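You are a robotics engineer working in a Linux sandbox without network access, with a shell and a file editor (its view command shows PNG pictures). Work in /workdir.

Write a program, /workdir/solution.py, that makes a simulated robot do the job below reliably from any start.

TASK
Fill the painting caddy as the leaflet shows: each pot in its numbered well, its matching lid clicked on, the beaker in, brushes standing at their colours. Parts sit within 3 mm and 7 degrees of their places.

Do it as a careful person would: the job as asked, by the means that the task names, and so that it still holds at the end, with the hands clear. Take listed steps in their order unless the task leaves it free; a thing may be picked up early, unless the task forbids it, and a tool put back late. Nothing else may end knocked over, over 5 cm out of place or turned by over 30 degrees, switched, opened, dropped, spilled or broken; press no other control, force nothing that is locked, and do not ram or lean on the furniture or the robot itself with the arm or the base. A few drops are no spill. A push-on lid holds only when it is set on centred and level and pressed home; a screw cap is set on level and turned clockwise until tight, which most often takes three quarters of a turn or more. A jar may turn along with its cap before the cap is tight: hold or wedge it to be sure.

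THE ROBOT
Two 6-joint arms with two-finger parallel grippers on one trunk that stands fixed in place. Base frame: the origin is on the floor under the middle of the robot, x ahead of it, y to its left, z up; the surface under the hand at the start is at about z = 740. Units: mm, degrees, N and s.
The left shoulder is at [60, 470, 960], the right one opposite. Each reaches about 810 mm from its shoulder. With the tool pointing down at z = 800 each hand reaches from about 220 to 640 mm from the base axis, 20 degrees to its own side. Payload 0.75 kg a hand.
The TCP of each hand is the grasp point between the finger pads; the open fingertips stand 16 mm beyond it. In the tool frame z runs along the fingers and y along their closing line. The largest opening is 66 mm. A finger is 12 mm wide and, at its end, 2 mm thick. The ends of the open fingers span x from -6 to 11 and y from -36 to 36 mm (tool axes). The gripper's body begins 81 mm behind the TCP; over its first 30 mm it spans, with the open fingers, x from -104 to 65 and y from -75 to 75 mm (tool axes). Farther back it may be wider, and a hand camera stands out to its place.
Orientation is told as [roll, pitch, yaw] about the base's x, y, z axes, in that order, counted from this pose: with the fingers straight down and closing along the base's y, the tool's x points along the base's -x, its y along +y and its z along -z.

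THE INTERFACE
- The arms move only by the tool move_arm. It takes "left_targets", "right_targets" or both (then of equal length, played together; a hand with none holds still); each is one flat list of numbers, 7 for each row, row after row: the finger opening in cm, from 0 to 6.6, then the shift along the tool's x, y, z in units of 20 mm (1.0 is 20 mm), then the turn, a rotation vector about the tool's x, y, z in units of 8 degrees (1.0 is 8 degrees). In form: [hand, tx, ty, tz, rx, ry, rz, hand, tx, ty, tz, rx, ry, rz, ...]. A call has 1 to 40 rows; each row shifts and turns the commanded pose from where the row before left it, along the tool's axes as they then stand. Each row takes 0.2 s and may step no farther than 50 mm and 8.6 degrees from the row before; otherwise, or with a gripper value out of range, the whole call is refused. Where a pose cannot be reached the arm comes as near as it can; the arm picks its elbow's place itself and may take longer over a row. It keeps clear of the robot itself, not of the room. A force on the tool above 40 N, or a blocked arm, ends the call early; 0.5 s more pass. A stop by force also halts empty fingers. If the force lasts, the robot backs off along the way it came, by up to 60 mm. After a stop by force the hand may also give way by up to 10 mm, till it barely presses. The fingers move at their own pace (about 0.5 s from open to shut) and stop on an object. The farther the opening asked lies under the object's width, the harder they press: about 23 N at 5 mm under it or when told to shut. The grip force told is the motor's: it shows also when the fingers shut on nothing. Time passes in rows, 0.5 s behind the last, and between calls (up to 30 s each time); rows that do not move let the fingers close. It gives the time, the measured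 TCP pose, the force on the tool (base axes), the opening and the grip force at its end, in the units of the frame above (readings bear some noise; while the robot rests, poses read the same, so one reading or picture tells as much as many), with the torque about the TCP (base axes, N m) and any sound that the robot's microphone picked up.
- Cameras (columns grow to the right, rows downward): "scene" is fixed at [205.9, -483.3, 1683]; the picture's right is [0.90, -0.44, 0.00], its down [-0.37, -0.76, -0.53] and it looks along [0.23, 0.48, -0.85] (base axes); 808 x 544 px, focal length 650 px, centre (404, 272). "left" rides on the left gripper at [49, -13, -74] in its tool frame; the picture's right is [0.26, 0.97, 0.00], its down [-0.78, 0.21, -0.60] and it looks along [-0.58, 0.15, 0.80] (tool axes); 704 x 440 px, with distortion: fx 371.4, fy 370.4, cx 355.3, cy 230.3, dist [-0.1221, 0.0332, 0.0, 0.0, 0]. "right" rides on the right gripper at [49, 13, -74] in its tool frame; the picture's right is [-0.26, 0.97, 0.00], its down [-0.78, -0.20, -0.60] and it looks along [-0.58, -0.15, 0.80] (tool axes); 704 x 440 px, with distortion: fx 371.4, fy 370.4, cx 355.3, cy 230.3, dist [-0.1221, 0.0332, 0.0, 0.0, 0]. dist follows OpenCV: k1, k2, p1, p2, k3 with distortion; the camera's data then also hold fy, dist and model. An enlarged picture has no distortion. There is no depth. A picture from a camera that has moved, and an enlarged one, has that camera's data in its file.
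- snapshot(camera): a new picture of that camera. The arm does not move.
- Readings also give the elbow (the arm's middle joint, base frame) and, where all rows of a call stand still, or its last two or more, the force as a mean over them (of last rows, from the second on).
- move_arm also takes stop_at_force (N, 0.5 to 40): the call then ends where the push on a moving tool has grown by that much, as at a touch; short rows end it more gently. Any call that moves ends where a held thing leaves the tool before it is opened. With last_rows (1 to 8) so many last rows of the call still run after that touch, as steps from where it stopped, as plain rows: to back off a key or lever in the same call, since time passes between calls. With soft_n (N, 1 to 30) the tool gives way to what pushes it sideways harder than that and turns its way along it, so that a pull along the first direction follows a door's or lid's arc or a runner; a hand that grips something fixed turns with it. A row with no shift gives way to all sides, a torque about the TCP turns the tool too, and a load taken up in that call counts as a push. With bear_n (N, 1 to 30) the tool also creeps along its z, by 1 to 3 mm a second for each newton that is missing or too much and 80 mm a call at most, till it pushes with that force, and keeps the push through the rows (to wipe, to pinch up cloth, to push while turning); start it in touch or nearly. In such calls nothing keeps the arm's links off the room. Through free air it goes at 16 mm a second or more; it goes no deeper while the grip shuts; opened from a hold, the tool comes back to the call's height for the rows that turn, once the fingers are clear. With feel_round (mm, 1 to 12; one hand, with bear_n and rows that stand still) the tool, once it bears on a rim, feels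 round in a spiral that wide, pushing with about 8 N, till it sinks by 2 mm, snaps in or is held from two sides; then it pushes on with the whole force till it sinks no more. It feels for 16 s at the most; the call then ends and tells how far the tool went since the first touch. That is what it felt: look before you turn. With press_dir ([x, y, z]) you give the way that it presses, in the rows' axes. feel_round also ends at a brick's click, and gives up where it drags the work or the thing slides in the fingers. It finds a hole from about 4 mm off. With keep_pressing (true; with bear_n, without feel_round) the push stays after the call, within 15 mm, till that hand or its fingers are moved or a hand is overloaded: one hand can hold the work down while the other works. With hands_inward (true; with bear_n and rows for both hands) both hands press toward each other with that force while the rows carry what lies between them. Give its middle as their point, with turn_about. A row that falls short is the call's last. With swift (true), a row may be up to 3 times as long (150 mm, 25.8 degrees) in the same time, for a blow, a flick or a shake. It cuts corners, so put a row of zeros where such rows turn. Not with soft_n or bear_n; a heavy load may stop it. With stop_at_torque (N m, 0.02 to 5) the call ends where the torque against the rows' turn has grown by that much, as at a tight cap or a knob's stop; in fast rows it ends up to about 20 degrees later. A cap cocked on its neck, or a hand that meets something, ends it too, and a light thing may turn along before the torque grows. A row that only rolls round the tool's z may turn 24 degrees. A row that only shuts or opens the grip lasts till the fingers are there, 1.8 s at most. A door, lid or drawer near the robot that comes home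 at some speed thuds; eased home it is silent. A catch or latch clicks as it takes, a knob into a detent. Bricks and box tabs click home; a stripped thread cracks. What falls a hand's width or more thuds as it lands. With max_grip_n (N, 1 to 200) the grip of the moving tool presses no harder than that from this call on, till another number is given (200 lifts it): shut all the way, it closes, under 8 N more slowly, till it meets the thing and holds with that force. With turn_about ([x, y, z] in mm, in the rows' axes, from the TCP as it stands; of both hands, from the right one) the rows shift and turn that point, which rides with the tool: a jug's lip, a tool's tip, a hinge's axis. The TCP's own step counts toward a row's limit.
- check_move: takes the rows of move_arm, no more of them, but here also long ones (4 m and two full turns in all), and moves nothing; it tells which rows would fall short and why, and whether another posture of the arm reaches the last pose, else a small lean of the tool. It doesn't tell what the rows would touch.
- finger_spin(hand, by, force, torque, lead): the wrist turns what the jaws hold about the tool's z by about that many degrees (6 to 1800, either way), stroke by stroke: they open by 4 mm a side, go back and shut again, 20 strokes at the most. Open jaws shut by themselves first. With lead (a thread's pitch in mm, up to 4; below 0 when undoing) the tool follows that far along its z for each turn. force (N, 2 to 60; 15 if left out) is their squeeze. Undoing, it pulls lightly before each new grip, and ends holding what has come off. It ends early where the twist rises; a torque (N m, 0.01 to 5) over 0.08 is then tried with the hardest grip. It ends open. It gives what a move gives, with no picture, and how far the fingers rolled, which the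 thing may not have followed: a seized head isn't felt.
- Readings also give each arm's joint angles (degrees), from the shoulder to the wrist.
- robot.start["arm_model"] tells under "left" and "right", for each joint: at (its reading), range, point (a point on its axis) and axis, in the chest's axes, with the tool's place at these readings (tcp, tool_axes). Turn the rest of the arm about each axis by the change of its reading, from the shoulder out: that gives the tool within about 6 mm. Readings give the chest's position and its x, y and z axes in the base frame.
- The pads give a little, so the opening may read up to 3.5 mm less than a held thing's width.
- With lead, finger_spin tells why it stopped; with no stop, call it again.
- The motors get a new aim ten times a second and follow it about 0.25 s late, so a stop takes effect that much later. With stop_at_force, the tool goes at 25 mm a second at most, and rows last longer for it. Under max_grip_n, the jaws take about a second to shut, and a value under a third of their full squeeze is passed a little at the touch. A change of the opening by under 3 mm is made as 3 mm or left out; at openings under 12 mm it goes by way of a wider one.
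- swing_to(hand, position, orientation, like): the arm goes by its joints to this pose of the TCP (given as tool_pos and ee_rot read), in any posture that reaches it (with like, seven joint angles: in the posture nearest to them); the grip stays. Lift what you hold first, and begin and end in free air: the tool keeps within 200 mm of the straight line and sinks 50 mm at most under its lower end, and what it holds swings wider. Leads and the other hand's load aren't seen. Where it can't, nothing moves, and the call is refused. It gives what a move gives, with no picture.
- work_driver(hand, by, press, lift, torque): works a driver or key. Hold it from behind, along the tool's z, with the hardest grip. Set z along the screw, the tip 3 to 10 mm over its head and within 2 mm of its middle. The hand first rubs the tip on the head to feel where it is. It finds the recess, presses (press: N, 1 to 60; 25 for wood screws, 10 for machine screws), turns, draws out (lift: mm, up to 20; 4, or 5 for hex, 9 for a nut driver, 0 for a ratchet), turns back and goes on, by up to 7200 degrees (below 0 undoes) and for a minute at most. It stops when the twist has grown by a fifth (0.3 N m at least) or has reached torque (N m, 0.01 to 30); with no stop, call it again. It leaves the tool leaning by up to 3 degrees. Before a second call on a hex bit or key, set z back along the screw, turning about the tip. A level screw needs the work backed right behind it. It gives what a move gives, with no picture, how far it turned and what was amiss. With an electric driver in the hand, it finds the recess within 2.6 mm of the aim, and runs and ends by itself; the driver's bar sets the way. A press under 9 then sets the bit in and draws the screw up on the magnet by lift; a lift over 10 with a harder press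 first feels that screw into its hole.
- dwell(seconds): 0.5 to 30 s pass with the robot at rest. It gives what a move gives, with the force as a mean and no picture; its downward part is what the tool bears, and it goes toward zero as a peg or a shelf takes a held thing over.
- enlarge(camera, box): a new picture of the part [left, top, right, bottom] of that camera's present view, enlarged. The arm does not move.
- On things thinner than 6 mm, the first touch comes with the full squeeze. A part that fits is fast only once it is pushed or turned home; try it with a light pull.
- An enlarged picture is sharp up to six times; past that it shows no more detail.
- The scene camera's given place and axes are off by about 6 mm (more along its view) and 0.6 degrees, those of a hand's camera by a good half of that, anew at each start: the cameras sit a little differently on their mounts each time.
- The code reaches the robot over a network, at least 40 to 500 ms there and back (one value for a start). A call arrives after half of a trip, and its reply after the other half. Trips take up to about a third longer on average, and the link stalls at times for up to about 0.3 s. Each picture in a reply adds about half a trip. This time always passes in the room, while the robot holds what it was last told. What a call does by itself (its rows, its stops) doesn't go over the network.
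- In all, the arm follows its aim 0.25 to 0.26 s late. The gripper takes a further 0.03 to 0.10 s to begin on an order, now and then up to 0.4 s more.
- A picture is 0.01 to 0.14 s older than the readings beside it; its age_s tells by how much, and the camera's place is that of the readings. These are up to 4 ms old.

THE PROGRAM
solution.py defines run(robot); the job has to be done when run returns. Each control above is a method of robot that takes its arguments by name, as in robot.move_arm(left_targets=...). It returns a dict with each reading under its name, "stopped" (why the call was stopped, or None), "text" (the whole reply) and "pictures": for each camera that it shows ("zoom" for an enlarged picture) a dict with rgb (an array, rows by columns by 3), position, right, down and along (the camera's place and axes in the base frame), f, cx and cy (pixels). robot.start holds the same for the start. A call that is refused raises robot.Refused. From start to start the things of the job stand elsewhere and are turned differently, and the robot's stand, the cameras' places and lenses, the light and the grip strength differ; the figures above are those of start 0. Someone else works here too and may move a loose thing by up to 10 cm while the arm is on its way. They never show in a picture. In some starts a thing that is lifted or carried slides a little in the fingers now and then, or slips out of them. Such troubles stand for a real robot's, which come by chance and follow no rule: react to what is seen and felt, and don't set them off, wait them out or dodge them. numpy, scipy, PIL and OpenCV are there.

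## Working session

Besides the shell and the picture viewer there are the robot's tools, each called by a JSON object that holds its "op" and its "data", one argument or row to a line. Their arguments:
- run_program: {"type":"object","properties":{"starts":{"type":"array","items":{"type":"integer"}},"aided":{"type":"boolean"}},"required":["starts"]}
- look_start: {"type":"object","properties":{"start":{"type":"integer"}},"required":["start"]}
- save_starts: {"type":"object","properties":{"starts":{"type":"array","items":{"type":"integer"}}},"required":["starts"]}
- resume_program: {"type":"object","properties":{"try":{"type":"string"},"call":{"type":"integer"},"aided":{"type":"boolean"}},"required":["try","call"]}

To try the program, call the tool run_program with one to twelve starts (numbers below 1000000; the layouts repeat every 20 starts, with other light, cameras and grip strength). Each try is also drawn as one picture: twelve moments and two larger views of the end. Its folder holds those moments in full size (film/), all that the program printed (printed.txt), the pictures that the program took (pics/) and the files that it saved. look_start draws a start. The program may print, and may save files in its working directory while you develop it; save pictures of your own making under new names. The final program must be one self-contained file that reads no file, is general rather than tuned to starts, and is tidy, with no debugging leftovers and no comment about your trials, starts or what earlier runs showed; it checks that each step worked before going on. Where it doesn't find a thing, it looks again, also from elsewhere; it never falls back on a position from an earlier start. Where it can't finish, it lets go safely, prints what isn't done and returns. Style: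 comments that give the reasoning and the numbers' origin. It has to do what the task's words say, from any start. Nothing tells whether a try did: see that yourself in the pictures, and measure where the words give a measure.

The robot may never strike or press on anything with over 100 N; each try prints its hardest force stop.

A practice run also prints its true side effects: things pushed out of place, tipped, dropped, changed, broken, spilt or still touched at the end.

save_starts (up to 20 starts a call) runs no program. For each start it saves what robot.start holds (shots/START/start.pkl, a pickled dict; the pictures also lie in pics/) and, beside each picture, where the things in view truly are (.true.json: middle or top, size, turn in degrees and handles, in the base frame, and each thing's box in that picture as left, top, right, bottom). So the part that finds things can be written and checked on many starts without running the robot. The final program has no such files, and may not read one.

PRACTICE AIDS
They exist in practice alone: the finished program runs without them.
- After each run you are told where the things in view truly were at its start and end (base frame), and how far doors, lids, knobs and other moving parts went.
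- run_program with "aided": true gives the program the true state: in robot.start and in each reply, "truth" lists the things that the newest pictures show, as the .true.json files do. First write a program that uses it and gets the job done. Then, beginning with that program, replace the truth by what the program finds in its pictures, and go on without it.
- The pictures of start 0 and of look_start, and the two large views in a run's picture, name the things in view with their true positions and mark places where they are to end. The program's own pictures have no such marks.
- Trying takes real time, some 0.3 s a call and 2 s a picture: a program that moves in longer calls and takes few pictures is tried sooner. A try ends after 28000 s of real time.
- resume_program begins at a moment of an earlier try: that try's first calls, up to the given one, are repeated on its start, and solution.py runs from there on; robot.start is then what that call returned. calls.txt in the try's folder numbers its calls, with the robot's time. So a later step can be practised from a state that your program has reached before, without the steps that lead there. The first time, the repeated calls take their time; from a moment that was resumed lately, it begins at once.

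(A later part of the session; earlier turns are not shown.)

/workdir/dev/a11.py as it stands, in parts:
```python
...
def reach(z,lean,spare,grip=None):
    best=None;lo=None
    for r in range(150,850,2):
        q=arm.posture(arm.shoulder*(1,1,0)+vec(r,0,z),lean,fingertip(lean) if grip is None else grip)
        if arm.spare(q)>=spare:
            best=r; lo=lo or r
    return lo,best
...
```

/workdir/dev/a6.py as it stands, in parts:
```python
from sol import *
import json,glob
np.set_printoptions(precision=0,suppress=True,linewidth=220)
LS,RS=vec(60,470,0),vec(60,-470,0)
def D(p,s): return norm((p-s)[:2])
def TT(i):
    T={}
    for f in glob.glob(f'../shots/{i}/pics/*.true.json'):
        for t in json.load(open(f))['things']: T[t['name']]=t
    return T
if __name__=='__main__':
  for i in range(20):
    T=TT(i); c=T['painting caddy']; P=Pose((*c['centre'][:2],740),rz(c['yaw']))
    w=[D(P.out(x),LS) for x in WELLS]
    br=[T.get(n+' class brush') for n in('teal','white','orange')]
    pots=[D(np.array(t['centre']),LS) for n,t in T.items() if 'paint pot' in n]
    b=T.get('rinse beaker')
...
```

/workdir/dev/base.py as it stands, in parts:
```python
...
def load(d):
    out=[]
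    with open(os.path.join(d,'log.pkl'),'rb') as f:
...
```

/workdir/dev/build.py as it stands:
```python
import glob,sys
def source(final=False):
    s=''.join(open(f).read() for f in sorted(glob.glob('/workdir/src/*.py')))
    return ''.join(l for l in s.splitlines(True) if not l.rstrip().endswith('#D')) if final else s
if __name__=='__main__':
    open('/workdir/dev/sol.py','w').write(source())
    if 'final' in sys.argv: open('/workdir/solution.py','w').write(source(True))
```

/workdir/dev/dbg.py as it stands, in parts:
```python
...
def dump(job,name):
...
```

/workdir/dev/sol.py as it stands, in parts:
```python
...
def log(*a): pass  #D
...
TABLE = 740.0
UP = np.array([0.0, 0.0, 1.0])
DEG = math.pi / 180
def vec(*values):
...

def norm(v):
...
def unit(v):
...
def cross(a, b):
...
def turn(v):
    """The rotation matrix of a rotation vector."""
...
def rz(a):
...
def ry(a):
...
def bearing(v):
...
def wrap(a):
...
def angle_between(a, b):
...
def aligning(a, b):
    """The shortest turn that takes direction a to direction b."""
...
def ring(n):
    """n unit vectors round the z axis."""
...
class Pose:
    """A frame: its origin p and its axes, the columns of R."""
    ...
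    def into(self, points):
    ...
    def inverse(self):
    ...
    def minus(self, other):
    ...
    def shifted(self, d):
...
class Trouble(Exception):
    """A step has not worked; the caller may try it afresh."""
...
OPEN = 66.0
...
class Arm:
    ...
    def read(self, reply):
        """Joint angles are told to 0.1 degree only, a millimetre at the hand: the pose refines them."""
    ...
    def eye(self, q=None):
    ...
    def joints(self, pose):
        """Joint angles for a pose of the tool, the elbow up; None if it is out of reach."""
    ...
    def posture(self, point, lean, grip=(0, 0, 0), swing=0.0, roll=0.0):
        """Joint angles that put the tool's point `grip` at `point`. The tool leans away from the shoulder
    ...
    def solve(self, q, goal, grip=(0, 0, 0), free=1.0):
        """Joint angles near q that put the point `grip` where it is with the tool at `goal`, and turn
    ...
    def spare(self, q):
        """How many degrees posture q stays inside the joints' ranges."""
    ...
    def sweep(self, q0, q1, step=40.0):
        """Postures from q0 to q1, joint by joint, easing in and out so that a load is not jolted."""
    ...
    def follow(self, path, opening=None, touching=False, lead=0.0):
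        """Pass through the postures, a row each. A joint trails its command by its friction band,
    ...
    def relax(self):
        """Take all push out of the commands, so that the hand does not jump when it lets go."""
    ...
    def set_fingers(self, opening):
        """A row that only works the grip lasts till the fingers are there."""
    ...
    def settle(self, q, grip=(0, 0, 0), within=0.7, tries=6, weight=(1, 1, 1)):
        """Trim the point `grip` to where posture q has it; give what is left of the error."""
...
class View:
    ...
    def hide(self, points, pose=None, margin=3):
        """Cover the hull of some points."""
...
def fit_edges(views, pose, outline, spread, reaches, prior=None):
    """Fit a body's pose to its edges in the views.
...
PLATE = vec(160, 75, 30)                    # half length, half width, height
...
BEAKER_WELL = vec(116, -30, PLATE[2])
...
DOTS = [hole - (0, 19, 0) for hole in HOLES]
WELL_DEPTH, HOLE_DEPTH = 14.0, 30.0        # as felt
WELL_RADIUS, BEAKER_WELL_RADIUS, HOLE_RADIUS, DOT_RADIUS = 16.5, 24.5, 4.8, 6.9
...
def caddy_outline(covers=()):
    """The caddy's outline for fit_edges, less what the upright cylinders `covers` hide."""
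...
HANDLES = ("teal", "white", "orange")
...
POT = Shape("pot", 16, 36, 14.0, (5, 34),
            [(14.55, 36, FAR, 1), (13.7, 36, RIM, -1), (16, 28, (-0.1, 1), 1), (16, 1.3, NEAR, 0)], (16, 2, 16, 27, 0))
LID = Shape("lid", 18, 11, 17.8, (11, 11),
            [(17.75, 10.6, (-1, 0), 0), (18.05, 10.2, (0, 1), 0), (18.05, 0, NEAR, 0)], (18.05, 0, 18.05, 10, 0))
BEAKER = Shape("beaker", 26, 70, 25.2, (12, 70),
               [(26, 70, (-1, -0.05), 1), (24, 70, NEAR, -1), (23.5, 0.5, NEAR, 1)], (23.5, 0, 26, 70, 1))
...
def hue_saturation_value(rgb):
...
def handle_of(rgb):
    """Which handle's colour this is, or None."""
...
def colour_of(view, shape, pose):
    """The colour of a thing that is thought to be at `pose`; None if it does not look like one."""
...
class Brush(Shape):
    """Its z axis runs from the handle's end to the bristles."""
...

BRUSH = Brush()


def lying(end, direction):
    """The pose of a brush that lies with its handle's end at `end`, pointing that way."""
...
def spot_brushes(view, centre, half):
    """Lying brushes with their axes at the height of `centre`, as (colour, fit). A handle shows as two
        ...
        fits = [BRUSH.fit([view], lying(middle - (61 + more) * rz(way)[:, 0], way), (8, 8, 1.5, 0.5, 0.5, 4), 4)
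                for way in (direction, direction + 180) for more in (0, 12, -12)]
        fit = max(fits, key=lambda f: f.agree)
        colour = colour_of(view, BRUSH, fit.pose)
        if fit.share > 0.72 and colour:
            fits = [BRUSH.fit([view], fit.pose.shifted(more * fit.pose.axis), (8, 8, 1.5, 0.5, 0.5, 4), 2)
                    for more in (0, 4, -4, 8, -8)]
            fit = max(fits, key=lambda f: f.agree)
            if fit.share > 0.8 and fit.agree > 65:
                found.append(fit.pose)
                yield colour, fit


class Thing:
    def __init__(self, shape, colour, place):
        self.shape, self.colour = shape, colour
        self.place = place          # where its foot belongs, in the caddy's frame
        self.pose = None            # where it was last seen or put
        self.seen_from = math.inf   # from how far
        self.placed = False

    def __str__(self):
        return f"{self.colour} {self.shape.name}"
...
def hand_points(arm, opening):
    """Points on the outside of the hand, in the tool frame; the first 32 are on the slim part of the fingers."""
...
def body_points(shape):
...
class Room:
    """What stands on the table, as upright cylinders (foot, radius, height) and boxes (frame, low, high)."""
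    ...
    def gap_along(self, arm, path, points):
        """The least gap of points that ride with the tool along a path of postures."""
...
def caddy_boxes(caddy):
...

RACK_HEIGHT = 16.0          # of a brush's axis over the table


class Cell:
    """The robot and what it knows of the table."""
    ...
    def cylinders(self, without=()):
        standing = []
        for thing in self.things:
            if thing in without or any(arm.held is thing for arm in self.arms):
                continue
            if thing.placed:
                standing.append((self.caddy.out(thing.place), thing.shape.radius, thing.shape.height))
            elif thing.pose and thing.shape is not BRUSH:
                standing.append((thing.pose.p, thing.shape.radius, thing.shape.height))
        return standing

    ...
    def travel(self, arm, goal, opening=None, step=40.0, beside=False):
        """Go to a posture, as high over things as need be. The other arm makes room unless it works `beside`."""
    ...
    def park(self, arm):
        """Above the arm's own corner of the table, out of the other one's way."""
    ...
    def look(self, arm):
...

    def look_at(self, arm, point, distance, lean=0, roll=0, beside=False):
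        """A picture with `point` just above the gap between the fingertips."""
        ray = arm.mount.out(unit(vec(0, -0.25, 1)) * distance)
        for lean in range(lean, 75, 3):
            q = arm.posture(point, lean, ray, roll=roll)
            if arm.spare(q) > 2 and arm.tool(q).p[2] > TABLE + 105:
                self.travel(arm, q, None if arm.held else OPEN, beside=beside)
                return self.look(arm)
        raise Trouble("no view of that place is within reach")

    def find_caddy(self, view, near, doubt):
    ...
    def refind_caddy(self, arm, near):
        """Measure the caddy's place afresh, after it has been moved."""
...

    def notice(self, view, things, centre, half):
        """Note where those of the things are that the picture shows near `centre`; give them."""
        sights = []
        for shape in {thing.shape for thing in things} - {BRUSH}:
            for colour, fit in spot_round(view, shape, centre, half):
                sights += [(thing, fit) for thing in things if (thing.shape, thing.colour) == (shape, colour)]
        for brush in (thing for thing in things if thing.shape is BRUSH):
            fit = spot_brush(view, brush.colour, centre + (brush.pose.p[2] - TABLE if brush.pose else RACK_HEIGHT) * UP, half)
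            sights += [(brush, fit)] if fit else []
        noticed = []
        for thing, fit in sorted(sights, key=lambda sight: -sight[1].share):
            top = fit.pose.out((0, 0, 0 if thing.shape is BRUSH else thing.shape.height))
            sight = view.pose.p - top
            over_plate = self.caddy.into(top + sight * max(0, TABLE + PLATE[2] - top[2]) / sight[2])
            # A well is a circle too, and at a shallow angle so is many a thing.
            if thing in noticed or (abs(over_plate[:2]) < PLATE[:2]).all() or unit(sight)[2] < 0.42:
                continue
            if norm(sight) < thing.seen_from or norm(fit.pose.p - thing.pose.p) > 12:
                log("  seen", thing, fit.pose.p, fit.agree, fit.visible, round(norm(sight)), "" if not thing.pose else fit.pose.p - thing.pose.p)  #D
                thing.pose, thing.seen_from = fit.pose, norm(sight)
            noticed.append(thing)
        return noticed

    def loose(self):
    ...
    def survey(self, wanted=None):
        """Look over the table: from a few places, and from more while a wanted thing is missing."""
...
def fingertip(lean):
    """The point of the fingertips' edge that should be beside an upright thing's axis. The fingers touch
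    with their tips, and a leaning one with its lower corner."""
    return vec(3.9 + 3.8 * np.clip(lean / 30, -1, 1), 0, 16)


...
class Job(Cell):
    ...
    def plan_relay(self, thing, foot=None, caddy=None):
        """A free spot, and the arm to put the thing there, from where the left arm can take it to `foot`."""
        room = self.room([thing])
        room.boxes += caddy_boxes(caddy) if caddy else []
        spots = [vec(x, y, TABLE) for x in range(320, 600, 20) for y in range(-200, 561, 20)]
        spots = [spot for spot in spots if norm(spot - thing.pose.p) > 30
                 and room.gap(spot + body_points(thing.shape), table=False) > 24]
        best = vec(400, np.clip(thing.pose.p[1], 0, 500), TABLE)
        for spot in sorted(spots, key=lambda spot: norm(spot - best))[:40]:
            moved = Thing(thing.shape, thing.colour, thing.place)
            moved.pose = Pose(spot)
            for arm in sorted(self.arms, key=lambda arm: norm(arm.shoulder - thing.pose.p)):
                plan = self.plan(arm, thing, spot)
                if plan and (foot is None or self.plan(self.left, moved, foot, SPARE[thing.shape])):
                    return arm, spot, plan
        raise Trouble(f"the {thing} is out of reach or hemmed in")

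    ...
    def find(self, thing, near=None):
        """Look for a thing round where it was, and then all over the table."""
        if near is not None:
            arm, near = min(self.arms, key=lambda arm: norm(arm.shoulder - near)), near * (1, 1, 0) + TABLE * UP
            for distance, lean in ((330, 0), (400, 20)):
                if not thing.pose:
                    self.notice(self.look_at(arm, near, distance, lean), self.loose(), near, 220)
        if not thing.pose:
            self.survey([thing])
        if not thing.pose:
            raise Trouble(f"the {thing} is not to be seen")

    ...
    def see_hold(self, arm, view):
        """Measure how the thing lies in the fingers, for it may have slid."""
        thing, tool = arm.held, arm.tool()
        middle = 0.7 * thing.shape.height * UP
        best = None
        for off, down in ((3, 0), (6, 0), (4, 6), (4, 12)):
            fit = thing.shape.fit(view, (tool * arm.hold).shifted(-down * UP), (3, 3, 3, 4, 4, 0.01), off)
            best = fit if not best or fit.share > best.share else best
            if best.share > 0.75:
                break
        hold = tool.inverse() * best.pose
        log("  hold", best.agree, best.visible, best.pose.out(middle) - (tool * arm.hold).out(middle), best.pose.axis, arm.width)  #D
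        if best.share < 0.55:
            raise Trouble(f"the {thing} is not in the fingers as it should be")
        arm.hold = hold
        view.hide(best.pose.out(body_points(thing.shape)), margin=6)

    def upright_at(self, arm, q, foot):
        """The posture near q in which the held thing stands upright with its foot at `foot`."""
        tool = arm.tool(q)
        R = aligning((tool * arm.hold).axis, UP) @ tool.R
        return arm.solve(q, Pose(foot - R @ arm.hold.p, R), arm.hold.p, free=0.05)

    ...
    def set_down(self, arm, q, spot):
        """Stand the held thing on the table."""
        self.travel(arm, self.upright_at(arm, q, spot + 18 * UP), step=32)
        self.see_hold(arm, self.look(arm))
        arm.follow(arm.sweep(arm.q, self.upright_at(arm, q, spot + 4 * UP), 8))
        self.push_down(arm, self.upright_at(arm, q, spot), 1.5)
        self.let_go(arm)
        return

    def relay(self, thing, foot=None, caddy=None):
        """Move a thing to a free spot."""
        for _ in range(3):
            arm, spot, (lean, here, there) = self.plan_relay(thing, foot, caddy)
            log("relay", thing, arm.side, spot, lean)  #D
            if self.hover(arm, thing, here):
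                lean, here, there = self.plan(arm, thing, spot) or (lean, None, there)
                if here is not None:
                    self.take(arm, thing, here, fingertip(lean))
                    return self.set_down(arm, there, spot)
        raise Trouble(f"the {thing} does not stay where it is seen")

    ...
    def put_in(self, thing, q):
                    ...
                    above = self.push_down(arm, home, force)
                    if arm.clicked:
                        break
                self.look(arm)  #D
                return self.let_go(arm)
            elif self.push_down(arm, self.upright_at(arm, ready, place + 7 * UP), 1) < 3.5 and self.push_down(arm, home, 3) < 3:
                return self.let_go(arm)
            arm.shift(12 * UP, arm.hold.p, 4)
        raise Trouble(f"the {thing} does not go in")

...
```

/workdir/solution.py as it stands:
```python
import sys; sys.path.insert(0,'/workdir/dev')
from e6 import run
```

```bash
cd /workdir/dev; sed -i 's/if fit.share > 0.8 and fit.agree > 65:/if fit.share > 0.85 and fit.agree > 65:/' ../src/50_things.py
python3 - <<'E'
p='/workdir/src/70_cell.py'; s=open(p).read()
s=s.replace('''        for brush in (thing for thing in things if thing.shape is BRUSH):
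            fit = spot_brush(view, brush.colour, centre + (brush.pose.p[2] - TABLE if brush.pose else RACK_HEIGHT) * UP, half)
            sights += [(brush, fit)] if fit else []
''','''        brushes = [thing for thing in things if thing.shape is BRUSH]
        if brushes and view.pose.p[1] < 150:
            for colour, fit in spot_brushes(view, centre + brushes[0].lies_at * UP, half):
                sights += [(brush, fit) for brush in brushes if brush.colour == colour]
''')
s=s.replace('''            if thing.placed:
                standing.append((self.caddy.out(thing.place), thing.shape.radius, thing.shape.height))''','''            if thing.placed:
                standing.append((self.caddy.out(thing.place), thing.shape.radius, thing.shape.height))''')
s=s.replace('''    def look_at(self, arm, point, distance, lean=0, roll=0, beside=False):
        """A picture with `point` just above the gap between the fingertips."""
        ray = arm.mount.out(unit(vec(0, -0.25, 1)) * distance)
        for lean in range(lean, 75, 3):
            q = arm.posture(point, lean, ray, roll=roll)
            if arm.spare(q) > 2 and arm.tool(q).p[2] > TABLE + 105:
                self.travel(arm, q, None if arm.held else OPEN, beside=beside)
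                return self.look(arm)
        raise Trouble("no view of that place is within reach")
''','''    def look_at(self, arm, point, distance, lean=0, roll=0, swing=0, beside=False):
        """A picture with `point` just above the gap between the fingertips; from farther off or with more
        lean if need be."""
        room, hand = self.room(), hand_points(arm, OPEN)
        if arm.held:
            hand = np.vstack([hand, arm.hold.out(body_points(arm.held.shape))])
        if beside:
            other = self.arms[arm is self.left]
            room.cylinders += [(p, 25, 25) for p in other.tool().out(hand_points(other, other.width))[::2]]
        for more, lean in itertools.product(range(0, 200, 25), range(lean, 75, 3)):
            q = arm.posture(point, lean, arm.mount.out(unit(vec(0, -0.25, 1)) * (distance + more)), swing, roll)
            if arm.spare(q) > 2 and arm.tool(q).p[2] > TABLE + 105 and room.gap_along(arm, [q], hand) > 20:
                self.travel(arm, q, None if arm.held else OPEN, beside=beside)
                return self.look(arm)
        raise Trouble("no view of that place is within reach")

    def caddy_in(self, view):
        """The caddy's pose as this very picture has it, if it stands where it did; else None. What is
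        measured against it is free of the arm's errors."""
        fit = fit_edges([view], self.caddy, caddy_outline(self.cylinders()), (2, 2, 1, 0.3, 0.3, 0.4), (10, 7, 5, 3, 2))
        log("  caddy_in", fit.agree, fit.visible, fit.pose.minus(self.caddy))  #D
        return fit.pose if fit.agree > 25 and fit.share > 0.7 else None
''')
s=s.replace('''    def notice(self, view''','''    def read_dots(self):
        """Give each brush the hole behind the dot of its colour, and put them in order from the left."""
        for distance, lean in ((260, 10), (330, 25), (220, 30)):
            view = self.look_at(self.right, self.caddy.out(DOTS[1]), distance, lean)
            caddy = self.caddy_in(view)
            if caddy:
                dots = [view.colours(caddy.out(dot + 3 * ring(8)))[0] for dot in DOTS]
                colours = [handle_of(np.median(dot, 0)) if len(dot) else None for dot in dots]
                log("dots", colours, [hue_saturation_value(np.median(dot, 0)) for dot in dots])  #D
                if set(colours) == set(HANDLES):
                    for brush, colour in zip(self.brushes, colours):
                        brush.colour = colour
                    return
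        raise Trouble("the dots at the brush holes cannot be read")

    def notice(self, view''')
open(p,'w').write(s)
p='/workdir/src/50_things.py'; s=open(p).read()
s=s.replace('''        self.placed = False
''','''        self.placed = False
        self.lies_at = RACK_HEIGHT  # for a brush: the height of its axis over the table
''').replace('''BRUSH = Brush()
''','''BRUSH = Brush()
RACK_HEIGHT = 16.0          # of a brush's axis over the table
''')
open(p,'w').write(s)
p='/workdir/src/70_cell.py'; s=open(p).read()
s=s.replace('''RACK_HEIGHT = 16.0          # of a brush's axis over the table


''','')
open(p,'w').write(s)
E
cat > ../src/80_job.py <<'E'


# ---------------------------------------------------------------- handling things

# How high over a thing's foot the fingertips take it: a lid just clear of the table, a pot by the part
# that stays above its well, the beaker near its rim, a brush by its thick part and high enough for the
# hand to clear the beaker.
GRIP_HEIGHT = {LID: 3.0, POT: 20.5, BEAKER: 52.0, BRUSH: 88.0}
# Degrees that the joints must have left in the caddy; to press a lid on, the commands lead by about 4.
SPARE = {POT: 2.0, BEAKER: 2.0, LID: 5.0, BRUSH: 2.0}
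SWINGS = (0, 15, -15, 30, -30, 45, -45, 65, -65, 90, -90)


def fingertip(lean):
    """The point of the fingertips' edge that should be beside an upright thing's axis. The fingers touch
    with their tips, and a leaning one with its lower corner."""
    return vec(3.9 + 3.8 * np.clip(lean / 30, -1, 1), 0, 16)


def pinch(lean, depth):
    """The point between the fingers that lies `depth` above the lower corner of their 10 mm wide tips."""
    return vec(3.9, 0, 16 - (depth - 4.9 * abs(math.sin(lean * DEG))) / math.cos(lean * DEG))


def opening_for(shape):
    return min(OPEN, 2 * shape.radius + 18)


def on_table(point):
    return vec(point[0], point[1], TABLE)


class Grip:
    """A way to take a thing: the posture there, the point between the fingers, and the posture at its goal."""

    def __init__(self, arm, here, point, there):
        self.arm, self.here, self.point, self.there = arm, here, point, there


class Handler(Cell):

    # ---- choosing a grip

    def leeway(self, arm, q, shape, room):
        """How clear of other things the open hand stays on its last 40 mm to posture q."""
        points, tool = hand_points(arm, opening_for(shape)), arm.tool(q)
        gap = room.gap(np.vstack([tool.out(points - (0, 0, back)) for back in (0, 12, 25, 40)]), table=False)
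        return min(gap, tool.out(points[48:])[:, 2].min() - TABLE)

    def approach(self, arm, shape, foot, lean, room, spare, point=None):
        """The posture in which the hand is round an upright thing at `foot`, turned to be clear of the rest."""
        point, best = fingertip(lean) if point is None else point, (2.0, None)
        for swing in SWINGS:
            q = arm.posture(foot + GRIP_HEIGHT[shape] * UP, lean, point, swing)
            # With the wrist nearly straight, turning aside would swing the forearm round.
            if arm.spare(q) < spare or (swing and abs(q[4]) < 8):
                continue
            gap = self.leeway(arm, q, shape, room)
            if gap > 7:
                return q
            if gap > best[0]:
                best = (gap, q)
        return best[1]

    def plan(self, arm, thing, foot, spare=1.5):
        """The grip with the least lean by which the arm can both take a round thing and stand it at `foot`:
        it stays upright only if the lean is the same. None if there is no such grip."""
        room = self.room([thing] + [pot for pot in self.pots if pot.placed and pot.colour == thing.colour])
        for margin in (2.5, 0):
            for lean in range(12, 56, 2):
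                there = self.approach(arm, thing.shape, foot, lean, room, spare + margin)
                here = None if there is None else self.approach(arm, thing.shape, thing.pose.p, lean, room, 0.7 + margin)
                if here is not None:
                    return Grip(arm, here, fingertip(lean), there)
        return None

    def free_spots(self, thing, near, keep_off=()):
        """Spots on the table with room for a round thing and the fingers, the nearest first."""
        room = self.room([thing])
        room.boxes += keep_off
        spots = [vec(x, y, TABLE) for x in range(320, 660, 20) for y in range(-300, 561, 20)]
        spots.sort(key=lambda spot: norm(spot - near))
        return (spot for spot in spots if room.gap(spot + body_points(thing.shape), table=False) > 24)

    def plan_relay(self, thing, keep_off=()):
        """A grip and a free spot that bring a round thing within easy reach of the left arm."""
        spots = self.free_spots(thing, vec(400, np.clip(thing.pose.p[1], 0, 500), TABLE), keep_off)
        spots = (spot for spot in spots if norm(spot - thing.pose.p) > 30 and 290 < norm((spot - self.left.shoulder)[:2]) < 620)
        for spot in itertools.islice(spots, 25):
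            for arm in sorted(self.arms, key=lambda arm: norm(arm.shoulder - thing.pose.p)):
                grip = self.plan(arm, thing, spot)
                if grip:
                    return grip, spot
        raise Trouble(f"the {thing} is out of reach or hemmed in")

    # ---- taking and putting down

    def hover(self, thing, grip):
        """Look at a round thing from just behind the grip; tell whether it is still about there."""
        arm, was = grip.arm, thing.pose
        tool = arm.tool(grip.here)
        # From this far back along the fingers the camera sees the whole of it.
        self.travel(arm, arm.joints(tool.shifted(-(52 + 0.5 * thing.shape.height) * tool.axis)), opening_for(thing.shape))
        view = self.look(arm)
        thing.seen_from = math.inf
        if not self.notice(view, [thing], on_table(was.p), 60):
            thing.pose = None
            self.find(thing, was.p)
            return False
        return norm(thing.pose.p - was.p) < 12

    def find(self, thing, near=None):
        """Look for a thing round where it was, and then all over the table."""
        if near is not None:
            arm = min(self.arms, key=lambda arm: norm(arm.shoulder - near))
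            for distance, lean in ((330, 0), (400, 20)):
                if not thing.pose:
                    self.notice(self.look_at(arm, on_table(near), distance, lean), self.loose(), on_table(near), 220)
        if not thing.pose:
            self.survey([thing])
        if not thing.pose:
            raise Trouble(f"the {thing} is not to be seen")

    def reach_to(self, arm, q, point):
        """Slide the open fingers into posture q along their own length."""
        goal = arm.tool(q)
        before = goal.shifted(-14 * goal.axis + 3 * UP)
        arm.follow(arm.sweep(arm.q, arm.solve(q, before, point, free=0.3), 16))
        arm.follow(arm.sweep(arm.q, q, 8), touching=True)

    def shut_on(self, arm, q, point, width):
        """Trim the hand to posture q and shut the fingers on something of that width."""
        miss = arm.settle(q, point, within=1.3, tries=3)
        if norm(miss) > 3.5:
            raise Trouble("the fingers do not get to their place")
        arm.relax()
        arm.set_fingers(0)
        log("  shut", miss, arm.width)  #D
        if abs(arm.width - (width - 1.5)) > 3.5:        # the pads give by up to 3.5 mm
            raise Trouble("the fingers have not closed on what they should")

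    def take(self, thing, grip):
        """With the open fingers round the thing, shut them and lift it."""
        arm = grip.arm
        self.shut_on(arm, grip.here, grip.point, 2 * thing.shape.radius)
        # The fingers have pushed it to their middle and square to them.
        hold = arm.tool().inverse() * thing.pose
        along = hold.into(grip.point)[2]
        R = aligning(hold.axis, hold.axis * (1, 0, 1)) @ hold.R
        arm.held, arm.hold = thing, Pose(hold.out((0, 0, along)) * (1, 0, 1) - along * R[:, 2], R)
        arm.shift(20 * UP, grip.point, 6)

    def see_hold(self, arm, view):
        """Measure how the thing lies in the fingers, for it may have slid. A near match is tried first,
        since a wide search can take one edge for its neighbour."""
        thing, tool = arm.held, arm.tool()
        expected, best = tool * arm.hold, None
        guesses = [(0, 0, 1.2), (0, 0, 2.5)] + [(down, tip, 2.5) for tip in (0, 8, -8, 16, -16) for down in (3, 6, 0, 10, -3)]
        for down, tip, off in guesses:
            slid = Pose(tool.out((4, 0, 12)), turn(tip * tool.R[:, 1]))
            start = Pose(slid.out(expected.p - slid.p) - down * UP, slid.R @ expected.R)
            fit = thing.shape.fit([view], start, (3, 3, 3, 3, 3, 0.01), off)
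            if not best or fit.agree > best.agree + 2:
                best = fit
            if best.share > 0.8:
                break
        log("  hold", best.agree, best.visible, down, tip, best.pose.minus(expected), arm.width)  #D
        if best.share < 0.55:
            raise Trouble(f"the {thing} is not in the fingers as it should be")
        arm.hold = tool.inverse() * best.pose
        view.hide(best.pose.out(body_points(thing.shape)), margin=6)

    def upright_at(self, arm, q, foot):
        """The posture near q in which the held thing stands upright with its foot at `foot`."""
        tool = arm.tool(q)
        R = aligning((tool * arm.hold).axis, UP) @ tool.R
        q = arm.solve(q, Pose(foot - R @ arm.hold.p, R), arm.hold.p, free=0.05)
        if arm.spare(q) < 0 or norm(arm.tool(q).out(arm.hold.p) - foot) > 0.5:
            raise Trouble(f"the {arm.held} cannot be brought there as it is held")
        return q

    def push_down(self, arm, q, force, point=None):
        """Go to posture q, where the held thing should rest, and push it down. Gives how far it is above there."""
        start, point = arm.q, arm.hold.p if point is None else point
        n = max(1, math.ceil(norm(arm.tool(q).p - arm.tool().p) / 3))
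        arm.follow([start + (q - start) * (i + 1) / n for i in range(n)], touching=True,
                   lead=arm.lead(q, -force * UP, point))
        miss = arm.tool().out(point) - arm.tool(q).out(point)
        log("  pushed", force, miss, arm.force, arm.width, arm.clicked)  #D
        return miss[2]

    def let_go(self, arm, more=13.0):
        thing = arm.held
        arm.relax()
        thing.pose, thing.seen_from = arm.tool() * arm.hold, math.inf
        arm.set_fingers(min(OPEN, arm.width + more))
        arm.held = None

    def draw_back(self, arm):
        arm.shift(4 * UP - 55 * arm.tool().axis, step=14)

    def set_down(self, arm, q, spot):
        """Stand the held thing on the table."""
        thing = arm.held
        self.travel(arm, self.upright_at(arm, q, spot + 18 * UP), step=32)
        self.see_hold(arm, self.look(arm))
        arm.follow(arm.sweep(arm.q, self.upright_at(arm, q, spot + 4 * UP), 8))
        self.push_down(arm, self.upright_at(arm, q, spot), 1.5)
        self.let_go(arm)
        thing.pose = Pose(on_table(thing.pose.p))
        self.draw_back(arm)

    def relay(self, thing, keep_off=()):
        """Move a round thing to a free spot."""
        for _ in range(4):
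            grip, spot = self.plan_relay(thing, keep_off)
            log("relay", thing, grip.arm.side, spot)  #D
            grip = self.plan(grip.arm, thing, spot) if self.hover(thing, grip) else None
            if grip:
                self.reach_to(grip.arm, grip.here, grip.point)
                self.take(thing, grip)
                return self.set_down(grip.arm, grip.there, spot)
        raise Trouble(f"the {thing} does not stay where it is seen")

    def fetch_round(self, thing):
        """Get a round thing into the left hand, leaning as its place requires."""
        seen = False
        for _ in range(7):
            grip = self.plan(self.left, thing, self.caddy.out(thing.place), SPARE[thing.shape])
            if not grip:
                self.relay(thing)
                seen = False
            elif seen:
                log("fetch", thing, grip.here, grip.there)  #D
                self.reach_to(self.left, grip.here, grip.point)
                self.take(thing, grip)
                return grip
            else:
                seen = self.hover(thing, grip)
        raise Trouble(f"the {thing} does not stay where it is seen")

    # ---- brushes
    # A brush is taken lying and stood bristles up, so the hand leans 90 degrees more at the hole than where
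    # it takes it. To reach the hole it must take it leaning back, which it can only near the shoulder.

    def over_brush(self, pose, lean, point):
        """The posture with `point` on a lying brush; a positive lean points the fingers toward the bristles."""
        R = rz(bearing(pose.axis)) @ ry(180 - lean)
        return self.right.joints(Pose(pose.out((0, 0, GRIP_HEIGHT[BRUSH])) - R @ point, R))

    def plan_brush(self, brush, pose, room):
        """A grip on the brush lying at `pose` with which it can be stood in its hole, or None."""
        arm = self.right
        depth = min(7.5, pose.p[2] - TABLE - 1.7)       # the fingertips stay off the table, or the rack's floor
        for lean in (-30, -35, -25, -40, -20, -15):
            point = pinch(lean, depth)
            here = self.over_brush(pose, lean, point)
            if arm.spare(here) > 2 and abs(here[4]) > 10 and self.leeway(arm, here, BRUSH, room) > 3:
                there = self.approach(arm, BRUSH, self.caddy.out(brush.place), 90 + lean, room, SPARE[BRUSH], point)
                if there is not None:
                    return Grip(arm, here, point, there)
        return None

    def plan_brush_relay(self, brush, room):
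        """A grip that lays the brush on a free part of the table, from where it can be taken for its hole."""
        arm, whole = self.right, self.room([brush])
        for out, direction in itertools.product((410, 370, 450), (20, 35, 5, 50, -5)):
            pose = lying(on_table(arm.shoulder) + (out - GRIP_HEIGHT[BRUSH]) * rz(direction)[:, 0] + BRUSH.radius * UP, direction)
            if pose.p[0] < 310 or whole.gap(pose.out(body_points(BRUSH)), table=False) < 30 or not self.plan_brush(brush, pose, whole):
                continue
            for lean in sorted(range(-40, 51, 5), key=lambda lean: abs(lean + 5)):
                point = pinch(lean, BRUSH.radius - 1.7)
                here, there = (self.over_brush(at, lean, point) for at in (brush.pose, pose))
                if all(arm.spare(q) > 2 and abs(q[4]) > 10 and self.leeway(arm, q, BRUSH, room) > 3 for q in (here, there)):
                    return Grip(arm, here, point, there)
        raise Trouble(f"the {brush} is out of reach or hemmed in")

    def see_brush(self, brush):
        """Find the lying brush afresh in a close picture that shows the whole of it."""
        for distance in (200, 230, 260, 300):
            middle = brush.pose.out((0, 0, 70))
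            view = self.look_at(self.right, middle, distance, -10)
            brush.seen_from = math.inf
            if not self.notice(view, [brush], on_table(middle), 130):
                brush.pose = None
                self.find(brush, middle)
            elif norm(brush.pose.out((0, 0, 70)) - middle) < 25:
                return
        raise Trouble(f"the {brush} does not stay where it is seen")

    def hover_brush(self, brush, grip):
        """Look at the brush from just behind the grip; tell whether it is still there."""
        arm, tool = self.right, self.right.tool(grip.here)
        self.travel(arm, arm.solve(grip.here, tool.shifted(-45 * tool.axis)), opening_for(BRUSH))
        fit = BRUSH.fit([self.look(arm)], brush.pose, (3, 3, 1, 0.5, 0.5, 1.5), 3)
        log("  hover", fit.agree, fit.visible, fit.pose.minus(brush.pose))  #D
        if fit.share > 0.7:
            brush.pose = fit.pose
        return fit.share > 0.7

    def lay_down(self, q):
        """Lay the held brush on the table near posture q. It would roll, so the fingers stay round it."""
        arm, brush = self.right, self.right.held

        def level(height):
            tool, middle = arm.tool(q), arm.hold.out((0, 0, 78))        # the middle of its thick part
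            axis = (tool * arm.hold).axis
            R = aligning(axis, axis * (1, 1, 0)) @ tool.R
            return arm.solve(q, Pose(on_table(tool.out(middle)) + (BRUSH.radius + height) * UP - R @ middle, R), middle, 0.3)

        self.travel(arm, level(20), step=32)
        self.see_hold(arm, self.look(arm))
        arm.follow(arm.sweep(arm.q, level(4), 8))
        self.push_down(arm, level(0), 1, arm.hold.out((0, 0, 78)))
        self.let_go(arm, 10)
        brush.lies_at = BRUSH.radius
        brush.pose = lying(on_table(brush.pose.p) + BRUSH.radius * UP, bearing(brush.pose.axis))

    def fetch_brush(self, brush):
        """Get a brush into the right hand, leaning as its hole requires."""
        arm, room = self.right, self.room([brush], rack=False)

        def any_grip():
            direct = self.plan_brush(brush, brush.pose, room)
            return direct or self.plan_brush_relay(brush, room), bool(direct)

        for _ in range(4):
            self.see_brush(brush)
            if self.hover_brush(brush, any_grip()[0]):
                break
        else:
            raise Trouble(f"the {brush} does not stay where it is seen")
        grip, direct = any_grip()
        log("fetch", brush, direct, grip.here, grip.there)  #D
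        self.reach_to(arm, grip.here, grip.point)
        self.take(brush, grip)
        if not direct:
            self.lay_down(grip.there)
            grip = self.plan_brush(brush, brush.pose, room)
            if not grip:
                raise Trouble(f"the {brush} has not come to lie as planned")
            # Tip the hand back over it, the fingertips a little off the table.
            first, last = (90 - angle_between(arm.tool(q).axis, brush.pose.axis) for q in (arm.q, grip.here))
            arm.follow([self.over_brush(brush.pose.shifted(2 * UP), lean, pinch(lean, BRUSH.radius - 1.7))
                        for lean in np.linspace(first, last, 2 + int(abs(last - first) / 4))], touching=True)
            self.take(brush, grip)
        return grip
E
cat > ../src/90_job.py <<'E'


# ---------------------------------------------------------------- the job

# Level distances from the shoulder up to which the left arm fills a well with its hand leaning about
# 35 degrees at most, and the right arm a brush hole with 60.
EASY_REACH = {POT: 705.0, LID: 705.0, BEAKER: 712.0, BRUSH: 755.0}
HANDHOLD = vec(150, -30, 26)        # in the wall between the beaker's well and the caddy's end
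WALL = PLATE[0] - BEAKER_WELL[0] - BEAKER_WELL_RADIUS
MAX_SHIFT = 42.0                    # the caddy has to end within 50 mm of where it stood


def towed(caddy, step):
    """Where the caddy goes when its handhold is drawn by a short step: it trails and turns. The 163 mm are
    the measured radius at which the table's friction acts on it."""
    lever = cross(UP, caddy.R @ HANDHOLD) / 163
    shift = np.linalg.solve(np.eye(3) + np.outer(lever, lever), step)
    return Pose(caddy.p + shift, rz(lever @ shift / 163 / DEG) @ caddy.R)


class Job(Handler):

    # ---- bringing the caddy within reach

    def overreach(self, caddy):
        """How far the worst of the empty places lies beyond easy reach."""
        return max(norm((caddy.out(thing.place) - self.arms[thing.shape is BRUSH].shoulder)[:2]) - EASY_REACH[thing.shape]
                   for thing in self.things if not thing.placed)

    def plan_tow(self, home):
        """The caddy's poses along the straight pull that helps most; none if no pull is worth while."""
        best = (self.overreach(self.caddy) - 3, [])
        for direction in (180, 165, 195, 150, 210, 135):
            path = [self.caddy]
            while len(path) < 22 and self.overreach(path[-1]) > 0:
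                pose = towed(path[-1], 4 * rz(direction)[:, 0])
                if norm(pose.p - home.p) > MAX_SHIFT or abs(pose.minus(home)[5]) > 20:
                    break
                path.append(pose)
            cost = max(0, self.overreach(path[-1])) + 0.05 * len(path)
            if cost < best[0]:
                best = (cost, path[1:])
        return best[1]

    def handhold(self, caddy):
        """The right arm's posture with a finger on either side of the wall, and the point between them."""
        arm, point = self.right, vec(3, 0, 10)
        for lean in range(9, 48, 3):
            R = caddy.R @ rz(90) @ ry(180 - lean)
            q = arm.joints(Pose(caddy.out(HANDHOLD) - R @ point, R))
            if arm.spare(q) > 3:
                return q, point
        raise Trouble("the caddy is out of reach")

    def bring_caddy_near(self):
        """Draw the caddy a little toward the robot if its far places are out of easy reach."""
        arm = self.right
        for _ in range(4):
            path = self.plan_tow(self.caddy_home)
            log("tow", self.overreach(self.caddy), len(path), path and path[-1].minus(self.caddy_home))  #D
            if self.overreach(self.caddy) < 7 or not path:
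                return
            self.clear_way(path)
            q, point = self.handhold(self.caddy)
            tool = arm.tool(q)
            self.travel(arm, arm.solve(q, tool.shifted(-60 * tool.axis)), WALL + 18)
            seen = self.caddy_in(self.look(arm))
            if seen:
                q, point = self.handhold(seen)
                self.reach_to(arm, q, point)
                self.shut_on(arm, q, point, WALL + 3)       # the well's side is hollow, so it grips wider
                # No more than 44 mm at a time, so that it cannot go too far even if it does not turn.
                path, held, postures = path[:11], self.caddy.inverse() * arm.tool(), [arm.q]
                for pose in path:
                    postures.append(arm.solve(postures[-1], pose * held, point))
                arm.follow(postures[1:], touching=True)
                arm.relax()
                arm.set_fingers(WALL + 18)
                self.draw_back(arm)
            self.refind_caddy(arm, path[-1] if seen else self.caddy)

    def clear_way(self, path):
        """Move aside what stands where the caddy or the hand that draws it will pass."""
        arm, boxes = self.right, [box for pose in path[::3] + path[-1:] for box in caddy_boxes(pose)[:1]]
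        held = self.caddy.inverse() * arm.tool(self.handhold(self.caddy)[0])
        hand = np.vstack([(pose * held).out(hand_points(arm, WALL + 18)) for pose in [self.caddy] + path])
        boxes.append((path[-1], vec(120, -130, 0), vec(200, 0, 30)))
        for thing in self.loose():
            if thing.pose and thing.shape is not BRUSH:
                if (Room([], boxes[:-1]).gap(thing.pose.out(body_points(thing.shape)), table=False) < 14
                        or Room([(thing.pose.p, thing.shape.radius, thing.shape.height)], []).gap(hand) < 5):
                    self.relay(thing, boxes)

    # ---- into the caddy

    def line_up_round(self, thing, q, clear):
        """Bring the held thing over its place; give where its foot belongs as the hand's camera shows it."""
        arm = self.left
        # From this height the camera sees the place beyond the thing.
        self.travel(arm, self.upright_at(arm, q, self.caddy.out(thing.place) + (clear + 28) * UP), step=32)
        view = self.look(arm)
        self.see_hold(arm, view)
        caddy = self.caddy_in(view)
        if caddy and thing.shape is LID:
            # The pot has some play in its well.
            pot = self.pots[self.lids.index(thing)]
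            fit = POT.fit([view], Pose(caddy.out(pot.place)), (1, 1, 0.3, 0.3, 0.3, 0.01), 1.5, self.cylinders([pot]), WELL_DEPTH + 1)
            log("  pot", fit.agree, fit.visible, fit.pose.p - caddy.out(pot.place))  #D
            if fit.share > 0.55:
                return fit.pose.out(thing.place - pot.place)
        return caddy.out(thing.place) if caddy else None

    def line_up_brush(self, brush, q, clear):
        """Bring the held brush over its hole. The right camera sees neither its end nor the hole, so the
        left one measures both, from two sides."""
        arm, place = self.right, self.caddy.out(brush.place)
        self.travel(arm, self.upright_at(arm, q, place + (clear + 58) * UP), step=32)      # over the beaker's rim
        self.see_hold(arm, self.look(arm))
        arm.follow(arm.sweep(arm.q, self.upright_at(arm, q, place + (clear + 12) * UP), 12))
        views = [self.watch(place + (clear + 25) * UP, swing) for swing in (-25, 15)]
        if not all(views):
            return None
        expected = arm.tool() * arm.hold
        fits = [BRUSH.fit(views, expected.shifted(more * UP), (3, 3, 3, 2, 2, 0.01), off, self.cylinders())
                for off, more in ((3, 0), (6, 0), (4, 5), (4, -5))]
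        fit = max(fits, key=lambda f: f.agree)
        log("  brush", [f.agree for f in fits], fit.visible, fit.pose.minus(expected))  #D
        if fit.share < 0.5:
            raise Trouble(f"the {brush} is not to be seen over its hole")
        arm.hold = arm.tool().inverse() * fit.pose
        return place

    def watch(self, point, swing, distance=250):
        """A picture by the left camera with the right hand at work, its pose corrected by the caddy in it."""
        view = self.look_at(self.left, point, distance, 30, swing=swing, beside=True)
        hand = self.right.tool().out(hand_points(self.right, self.right.width))
        view.hide(hand[:48], margin=5)
        view.hide(hand[48:], margin=5)
        caddy = self.caddy_in(view)
        if caddy:
            view.pose = self.caddy * caddy.inverse() * view.pose
            return view
        return None

    def put_in(self, thing, grip):
        """Line the held thing up with its place and push it home."""
        arm, q = grip.arm, grip.there
        depth = {LID: 8.0, BRUSH: HOLE_DEPTH}.get(thing.shape, WELL_DEPTH)      # from the first touch to home
        for _ in range(4):
            place = (self.line_up_brush if thing.shape is BRUSH else self.line_up_round)(thing, q, depth)
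            if place is None:
                self.refind_caddy(self.left, self.caddy)
                continue
            ready = self.upright_at(arm, q, place + (depth + 3) * UP)
            arm.follow(arm.sweep(arm.q, ready, 10))
            miss = arm.settle(ready, arm.hold.p, within=0.7, tries=8, weight=(1, 1, 0.5))
            log("  ready", miss)  #D
            if self.push_home(arm, ready, place, depth):
                self.let_go(arm)
                return self.draw_back(arm)
            arm.follow(arm.sweep(arm.q, self.upright_at(arm, ready, place + (depth + 8) * UP), 5), touching=True)
        raise Trouble(f"the {thing} does not go in")

    def push_home(self, arm, q, place, depth):
        """First lightly, for a thing that sits on the rim stays high and must not be forced."""
        home = self.upright_at(arm, q, place)
        if arm.held.shape is not LID:
            entered = self.upright_at(arm, q, place + (depth - 7) * UP)
            return self.push_down(arm, entered, 1) < 3.5 and self.push_down(arm, home, 3) < 3
        # A lid rests 1.5 mm above home, and snaps on at about 14 N.
        arm.clicked = False
        if self.push_down(arm, home, 3) > 4.5:
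            return False
        for force in (16, 22, 28):
            self.push_down(arm, home, force)
            if arm.clicked:
                return True
        return False

    def shows(self, view, thing):
        """Whether the picture shows the thing in its place, within the task's 3 mm and 7 degrees."""
        caddy = self.caddy_in(view)
        if not caddy:
            return False
        sunk = {LID: 0.0, BRUSH: HOLE_DEPTH + 1}.get(thing.shape, WELL_DEPTH + 1)
        expected = Pose(caddy.out(thing.place))
        fit = thing.shape.fit([view], expected, (2, 2, 2, 3, 3, 0.01), 1.5, self.cylinders([thing]), sunk)
        off = fit.pose.minus(expected)
        log("  check", thing, fit.agree, fit.visible, off, colour_of(view, thing.shape, fit.pose))  #D
        return fit.share > 0.55 and fit.agree > 20 and norm(off[:3]) < 3 and norm(off[3:5]) < 7

    def stands_in_place(self, thing, from_here=False):
        """Look whether a thing is in its place; a poor picture is followed by others."""
        thing.placed = True     # so that the hand keeps clear of it
        top = self.caddy.out(thing.place + min(thing.shape.height, 70) * UP)
        thing.placed = (from_here and self.shows(self.look(self.left), thing)) or any(
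            self.shows(self.look_at(self.left, top, distance, lean, swing=swing), thing)
            for distance, lean, swing in ((200, 20, 0), (230, 30, -25), (260, 10, 20)))
        return thing.placed

    def fit_in(self, thing):
        log("=====", thing)  #D
        if not thing.pose:
            self.find(thing)
        self.put_in(thing, self.fetch_brush(thing) if thing.shape is BRUSH else self.fetch_round(thing))
        if not self.stands_in_place(thing, thing.shape is not BRUSH):
            thing.pose = None
            raise Trouble(f"the {thing} is not in its place")

    # ---- the whole of it

    def recover(self):
        """After a step that has failed: put down what is still held, and draw the hands back."""
        for arm in self.arms:
            if arm in self.parked:
                continue
            arm.relax()
            thing = arm.held
            if thing and arm.width > 2 * thing.shape.radius - 7:
                self.put_aside(arm)
                continue
            arm.held = None
            arm.set_fingers(min(OPEN, max(arm.opening, arm.width + 13)))
            self.draw_back(arm)
            if thing:
                thing.pose, thing.lies_at = None, BRUSH.radius
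                self.find(thing, arm.tool().p)

    def put_aside(self, arm):
        raise Trouble("put aside")

    def persist(self, step, *arguments):
        """Do a step, and try it afresh when it fails."""
        for attempt in range(5):
            try:
                if attempt:
                    self.recover()
                return step(*arguments)
            except Trouble as trouble:
                log("TROUBLE", trouble)  #D
                last = trouble
        raise last

    def fill_caddy(self):
        self.persist(self.calibrate)
        self.caddy_home = self.caddy
        self.persist(self.read_dots)
        self.persist(self.survey)
        self.persist(self.bring_caddy_near)
        for thing in self.things:
            self.persist(self.fit_in, thing)
E
cat > e7.py <<'E'
import dbg,sol,traceback
def run(robot):
    robot=dbg.wrap(robot); J=sol.Job(robot)
    try:
        J.persist(J.calibrate); J.caddy_home=J.caddy; J.persist(J.read_dots); J.persist(J.survey); dbg.dump(J,'survey')
        sol.log('missing',[str(t) for t in J.things if not t.pose])
        J.persist(J.bring_caddy_near); dbg.dump(J,'tow')
        for t in (J.pots[3],J.lids[3],J.beaker,*J.brushes):
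            J.persist(J.fit_in,t); dbg.dump(J,str(t).replace(' ','_'))
        J.park(J.left); J.park(J.right)
    except Exception: sol.log(traceback.format_exc())
E
python3 build.py; python3 -m pyflakes sol.py; echo "import sys; sys.path.insert(0,'/workdir/dev'); from e7 import run" > ../solution.py
```

```text
python3.13: No module named pyflakes
```

```bash
cd /workdir/dev; cat > p1.py <<'E'
from a6 import *
import pickle,sys,time
class R: start=pickle.load(open('/workdir/shots/0/start.pkl','rb'))
def lean(arm,q): return round(angle_between(arm.tool(q).axis,-UP))
for i in map(int,sys.argv[1:]) if sys.argv[1:] else range(20):
    T=TT(i); c=T['painting caddy']; J=Job(R); J.caddy=J.caddy_home=Pose((*c['centre'][:2],740),rz(c['yaw'])); t0=time.time()
    for t in J.things:
        n={'pot':t.colour+' paint pot','lid':t.colour+' pot lid','beaker':'rinse beaker','brush':t.colour+' class brush'}[t.shape.name]
        if n in T:
            b=T[n]; t.pose=lying(np.array(b['centre'])-80*rz(b['yaw']+90)[:,0],b['yaw']+90) if t.shape is BRUSH else Pose((*b['centre'][:2],740))
    J.rack=[(Pose(b.pose.p,rz(bearing(b.pose.axis))),vec(10,-24,0),vec(135,24,3)) for b in J.brushes if b.pose]
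    out=[]; o=J.overreach(J.caddy)
    def relay(t,keep=()):
        g,spot=J.plan_relay(t,keep); t.pose=Pose(spot); out.append('[%s>%s%d]'%(str(t),g.arm.side[0],lean(g.arm,g.here)))
    J.relay=relay
    if o>=7:
        path=J.plan_tow(J.caddy); J.clear_way(path); out.append('tow %d %s %d->%d'%(len(path)*4,path[-1].minus(J.caddy)[[0,1,5]],o,J.overreach(path[-1]))); J.caddy=path[-1]
    for t in J.things:
        if t.pose:
          try:
            if t.shape is BRUSH:
                room=J.room([t],rack=False); g=J.plan_brush(t,t.pose,room)
                if not g:
                    g=J.plan_brush_relay(t,room); s='r%d/'%lean(g.arm,g.here)
                    tool=J.right.tool(g.there); t.pose=tool*(J.right.tool(g.here).inverse()*t.pose); g=J.plan_brush(t,t.pose,room)
                else: s=''
                out.append(s+'%d(%d,%d)'%(lean(g.arm,g.there),g.there[3],g.there[4]))
            else:
                g=J.plan(J.left,t,J.caddy.out(t.place),SPARE[t.shape]); s=''
                if not g:
                    g,spot=J.plan_relay(t); s='%s%d/'%(g.arm.side[0],lean(g.arm,g.here)); t.pose=Pose(spot); g=J.plan(J.left,t,J.caddy.out(t.place),SPARE[t.shape])
                out.append(s+str(lean(g.arm,g.there)))
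          except Exception as e: out.append('FAIL(%s %r)'%(t,e))
        else: out.append('-')
        t.placed=True
    print(i,*out,'%.0fs'%(time.time()-t0))
E
python3 p1.py
```

```text
0 12 12 16 26 12 12 12 12 r12/12 r40/12 18 - - - - - 22 r0/60(0,9) r0/60(0,4) r5/60(0,0) 0s
1 12 16 24 36 12 12 12 20 r12/12 r36/16 26 - - - - - 36 r15/60(0,9) r0/60(0,5) r35/60(73,17) 0s
2 12 16 20 26 12 12 12 12 r12/14 r44/16 20 - - - - - 34 60(0,0) 60(0,-4) 60(0,-8) 0s
3 tow 48 [-26.  -4.  -8.] 35->-2 12 16 24 34 12 12 12 16 r12/12 r38/18 26 - - - - - 28 60(0,10) 65(-89,-18) 60(77,17) 0s
4 12 16 22 32 12 12 12 14 r12/12 r30/16 24 - - - - - 26 r5/60(0,2) r5/60(0,-1) r5/60(0,-5) 0s
5 12 12 16 26 12 12 12 12 48 r38/12 18 - - - - - 18 r5/60(0,-1) r5/60(0,-5) r20/60(0,-8) 0s
6 tow 16 [-9.  1. -3.] 8->0 20 24 28 38 12 12 12 16 r12/22 r36/24 30 - - - - - 42 r15/60(0,7) r15/60(0,1) r20/60(0,-2) 0s
7 tow 12 [-6.  2. -2.] 7->-1 12 12 22 34 12 12 12 28 r12/12 r30/14 r12/24 - - - - - 36 60(0,-10) 60(-60,-20) 60(-55,-22) 0s
8 12 16 24 32 12 12 12 14 r12/14 r30/18 26 - - - - - 26 r5/60(0,8) r5/60(0,3) r5/60(0,0) 0s
9 20 22 24 30 12 12 12 12 r12/22 r36/22 32 - - - - - 14 60(0,0) 60(0,-4) 60(0,-9) 0s
10 [yellow lid>r12] tow 60 [-26.  22. -10.] 35->0 18 22 28 36 12 12 12 16 20 r44/24 30 - - - - - 42 70(-81,-19) 60(0,4) r5/60(0,0) 0s
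11 tow 60 [-31. -14. -10.] 49->0 12 12 20 34 12 12 12 18 12 r48/12 22 - - - - - 36 60(0,10) 60(59,19) 60(64,37) 0s
12 12 12 20 28 12 12 12 12 r12/12 r36/14 20 - - - - - 22 60(0,0) 60(0,-3) 60(0,-7) 0s
13 [pink pot>l12] [black pot>l12] tow 44 [-14.  27.  -7.] 31->-2 12 14 24 34 12 12 12 18 r12/12 r30/16 24 - - - - - 32 70(-39,-33) 70(0,-32) 75(-31,-45) 0s
14 18 22 28 38 12 12 12 16 r12/18 r46/24 30 - - - - - 26 65(77,18) 65(0,-4) 70(0,-17) 0s
15 12 12 14 24 12 12 12 12 12 r36/12 14 - - - - - 26 r5/60(0,7) 75(-50,-26) r0/60(79,17) 0s
16 12 16 22 30 12 12 12 12 r12/14 r36/18 24 - - - - - 38 r5/60(0,1) r5/60(0,-3) r5/60(0,-7) 0s
17 12 14 22 34 12 12 12 18 r12/12 r36/14 32 - - - - - 36 75(-86,-38) 70(-63,-21) r5/60(0,0) 0s
18 12 12 18 28 12 12 12 14 r12/12 r44/12 20 - - - - - 30 70(88,37) 70(-56,-23) 70(-51,-25) 0s
19 tow 72 [-39.  -4. -13.] 47->-1 12 16 24 34 12 12 12 16 r12/12 r28/18 26 - - - - - 30 60(0,8) 60(67,18) 60(80,17) 0s
```

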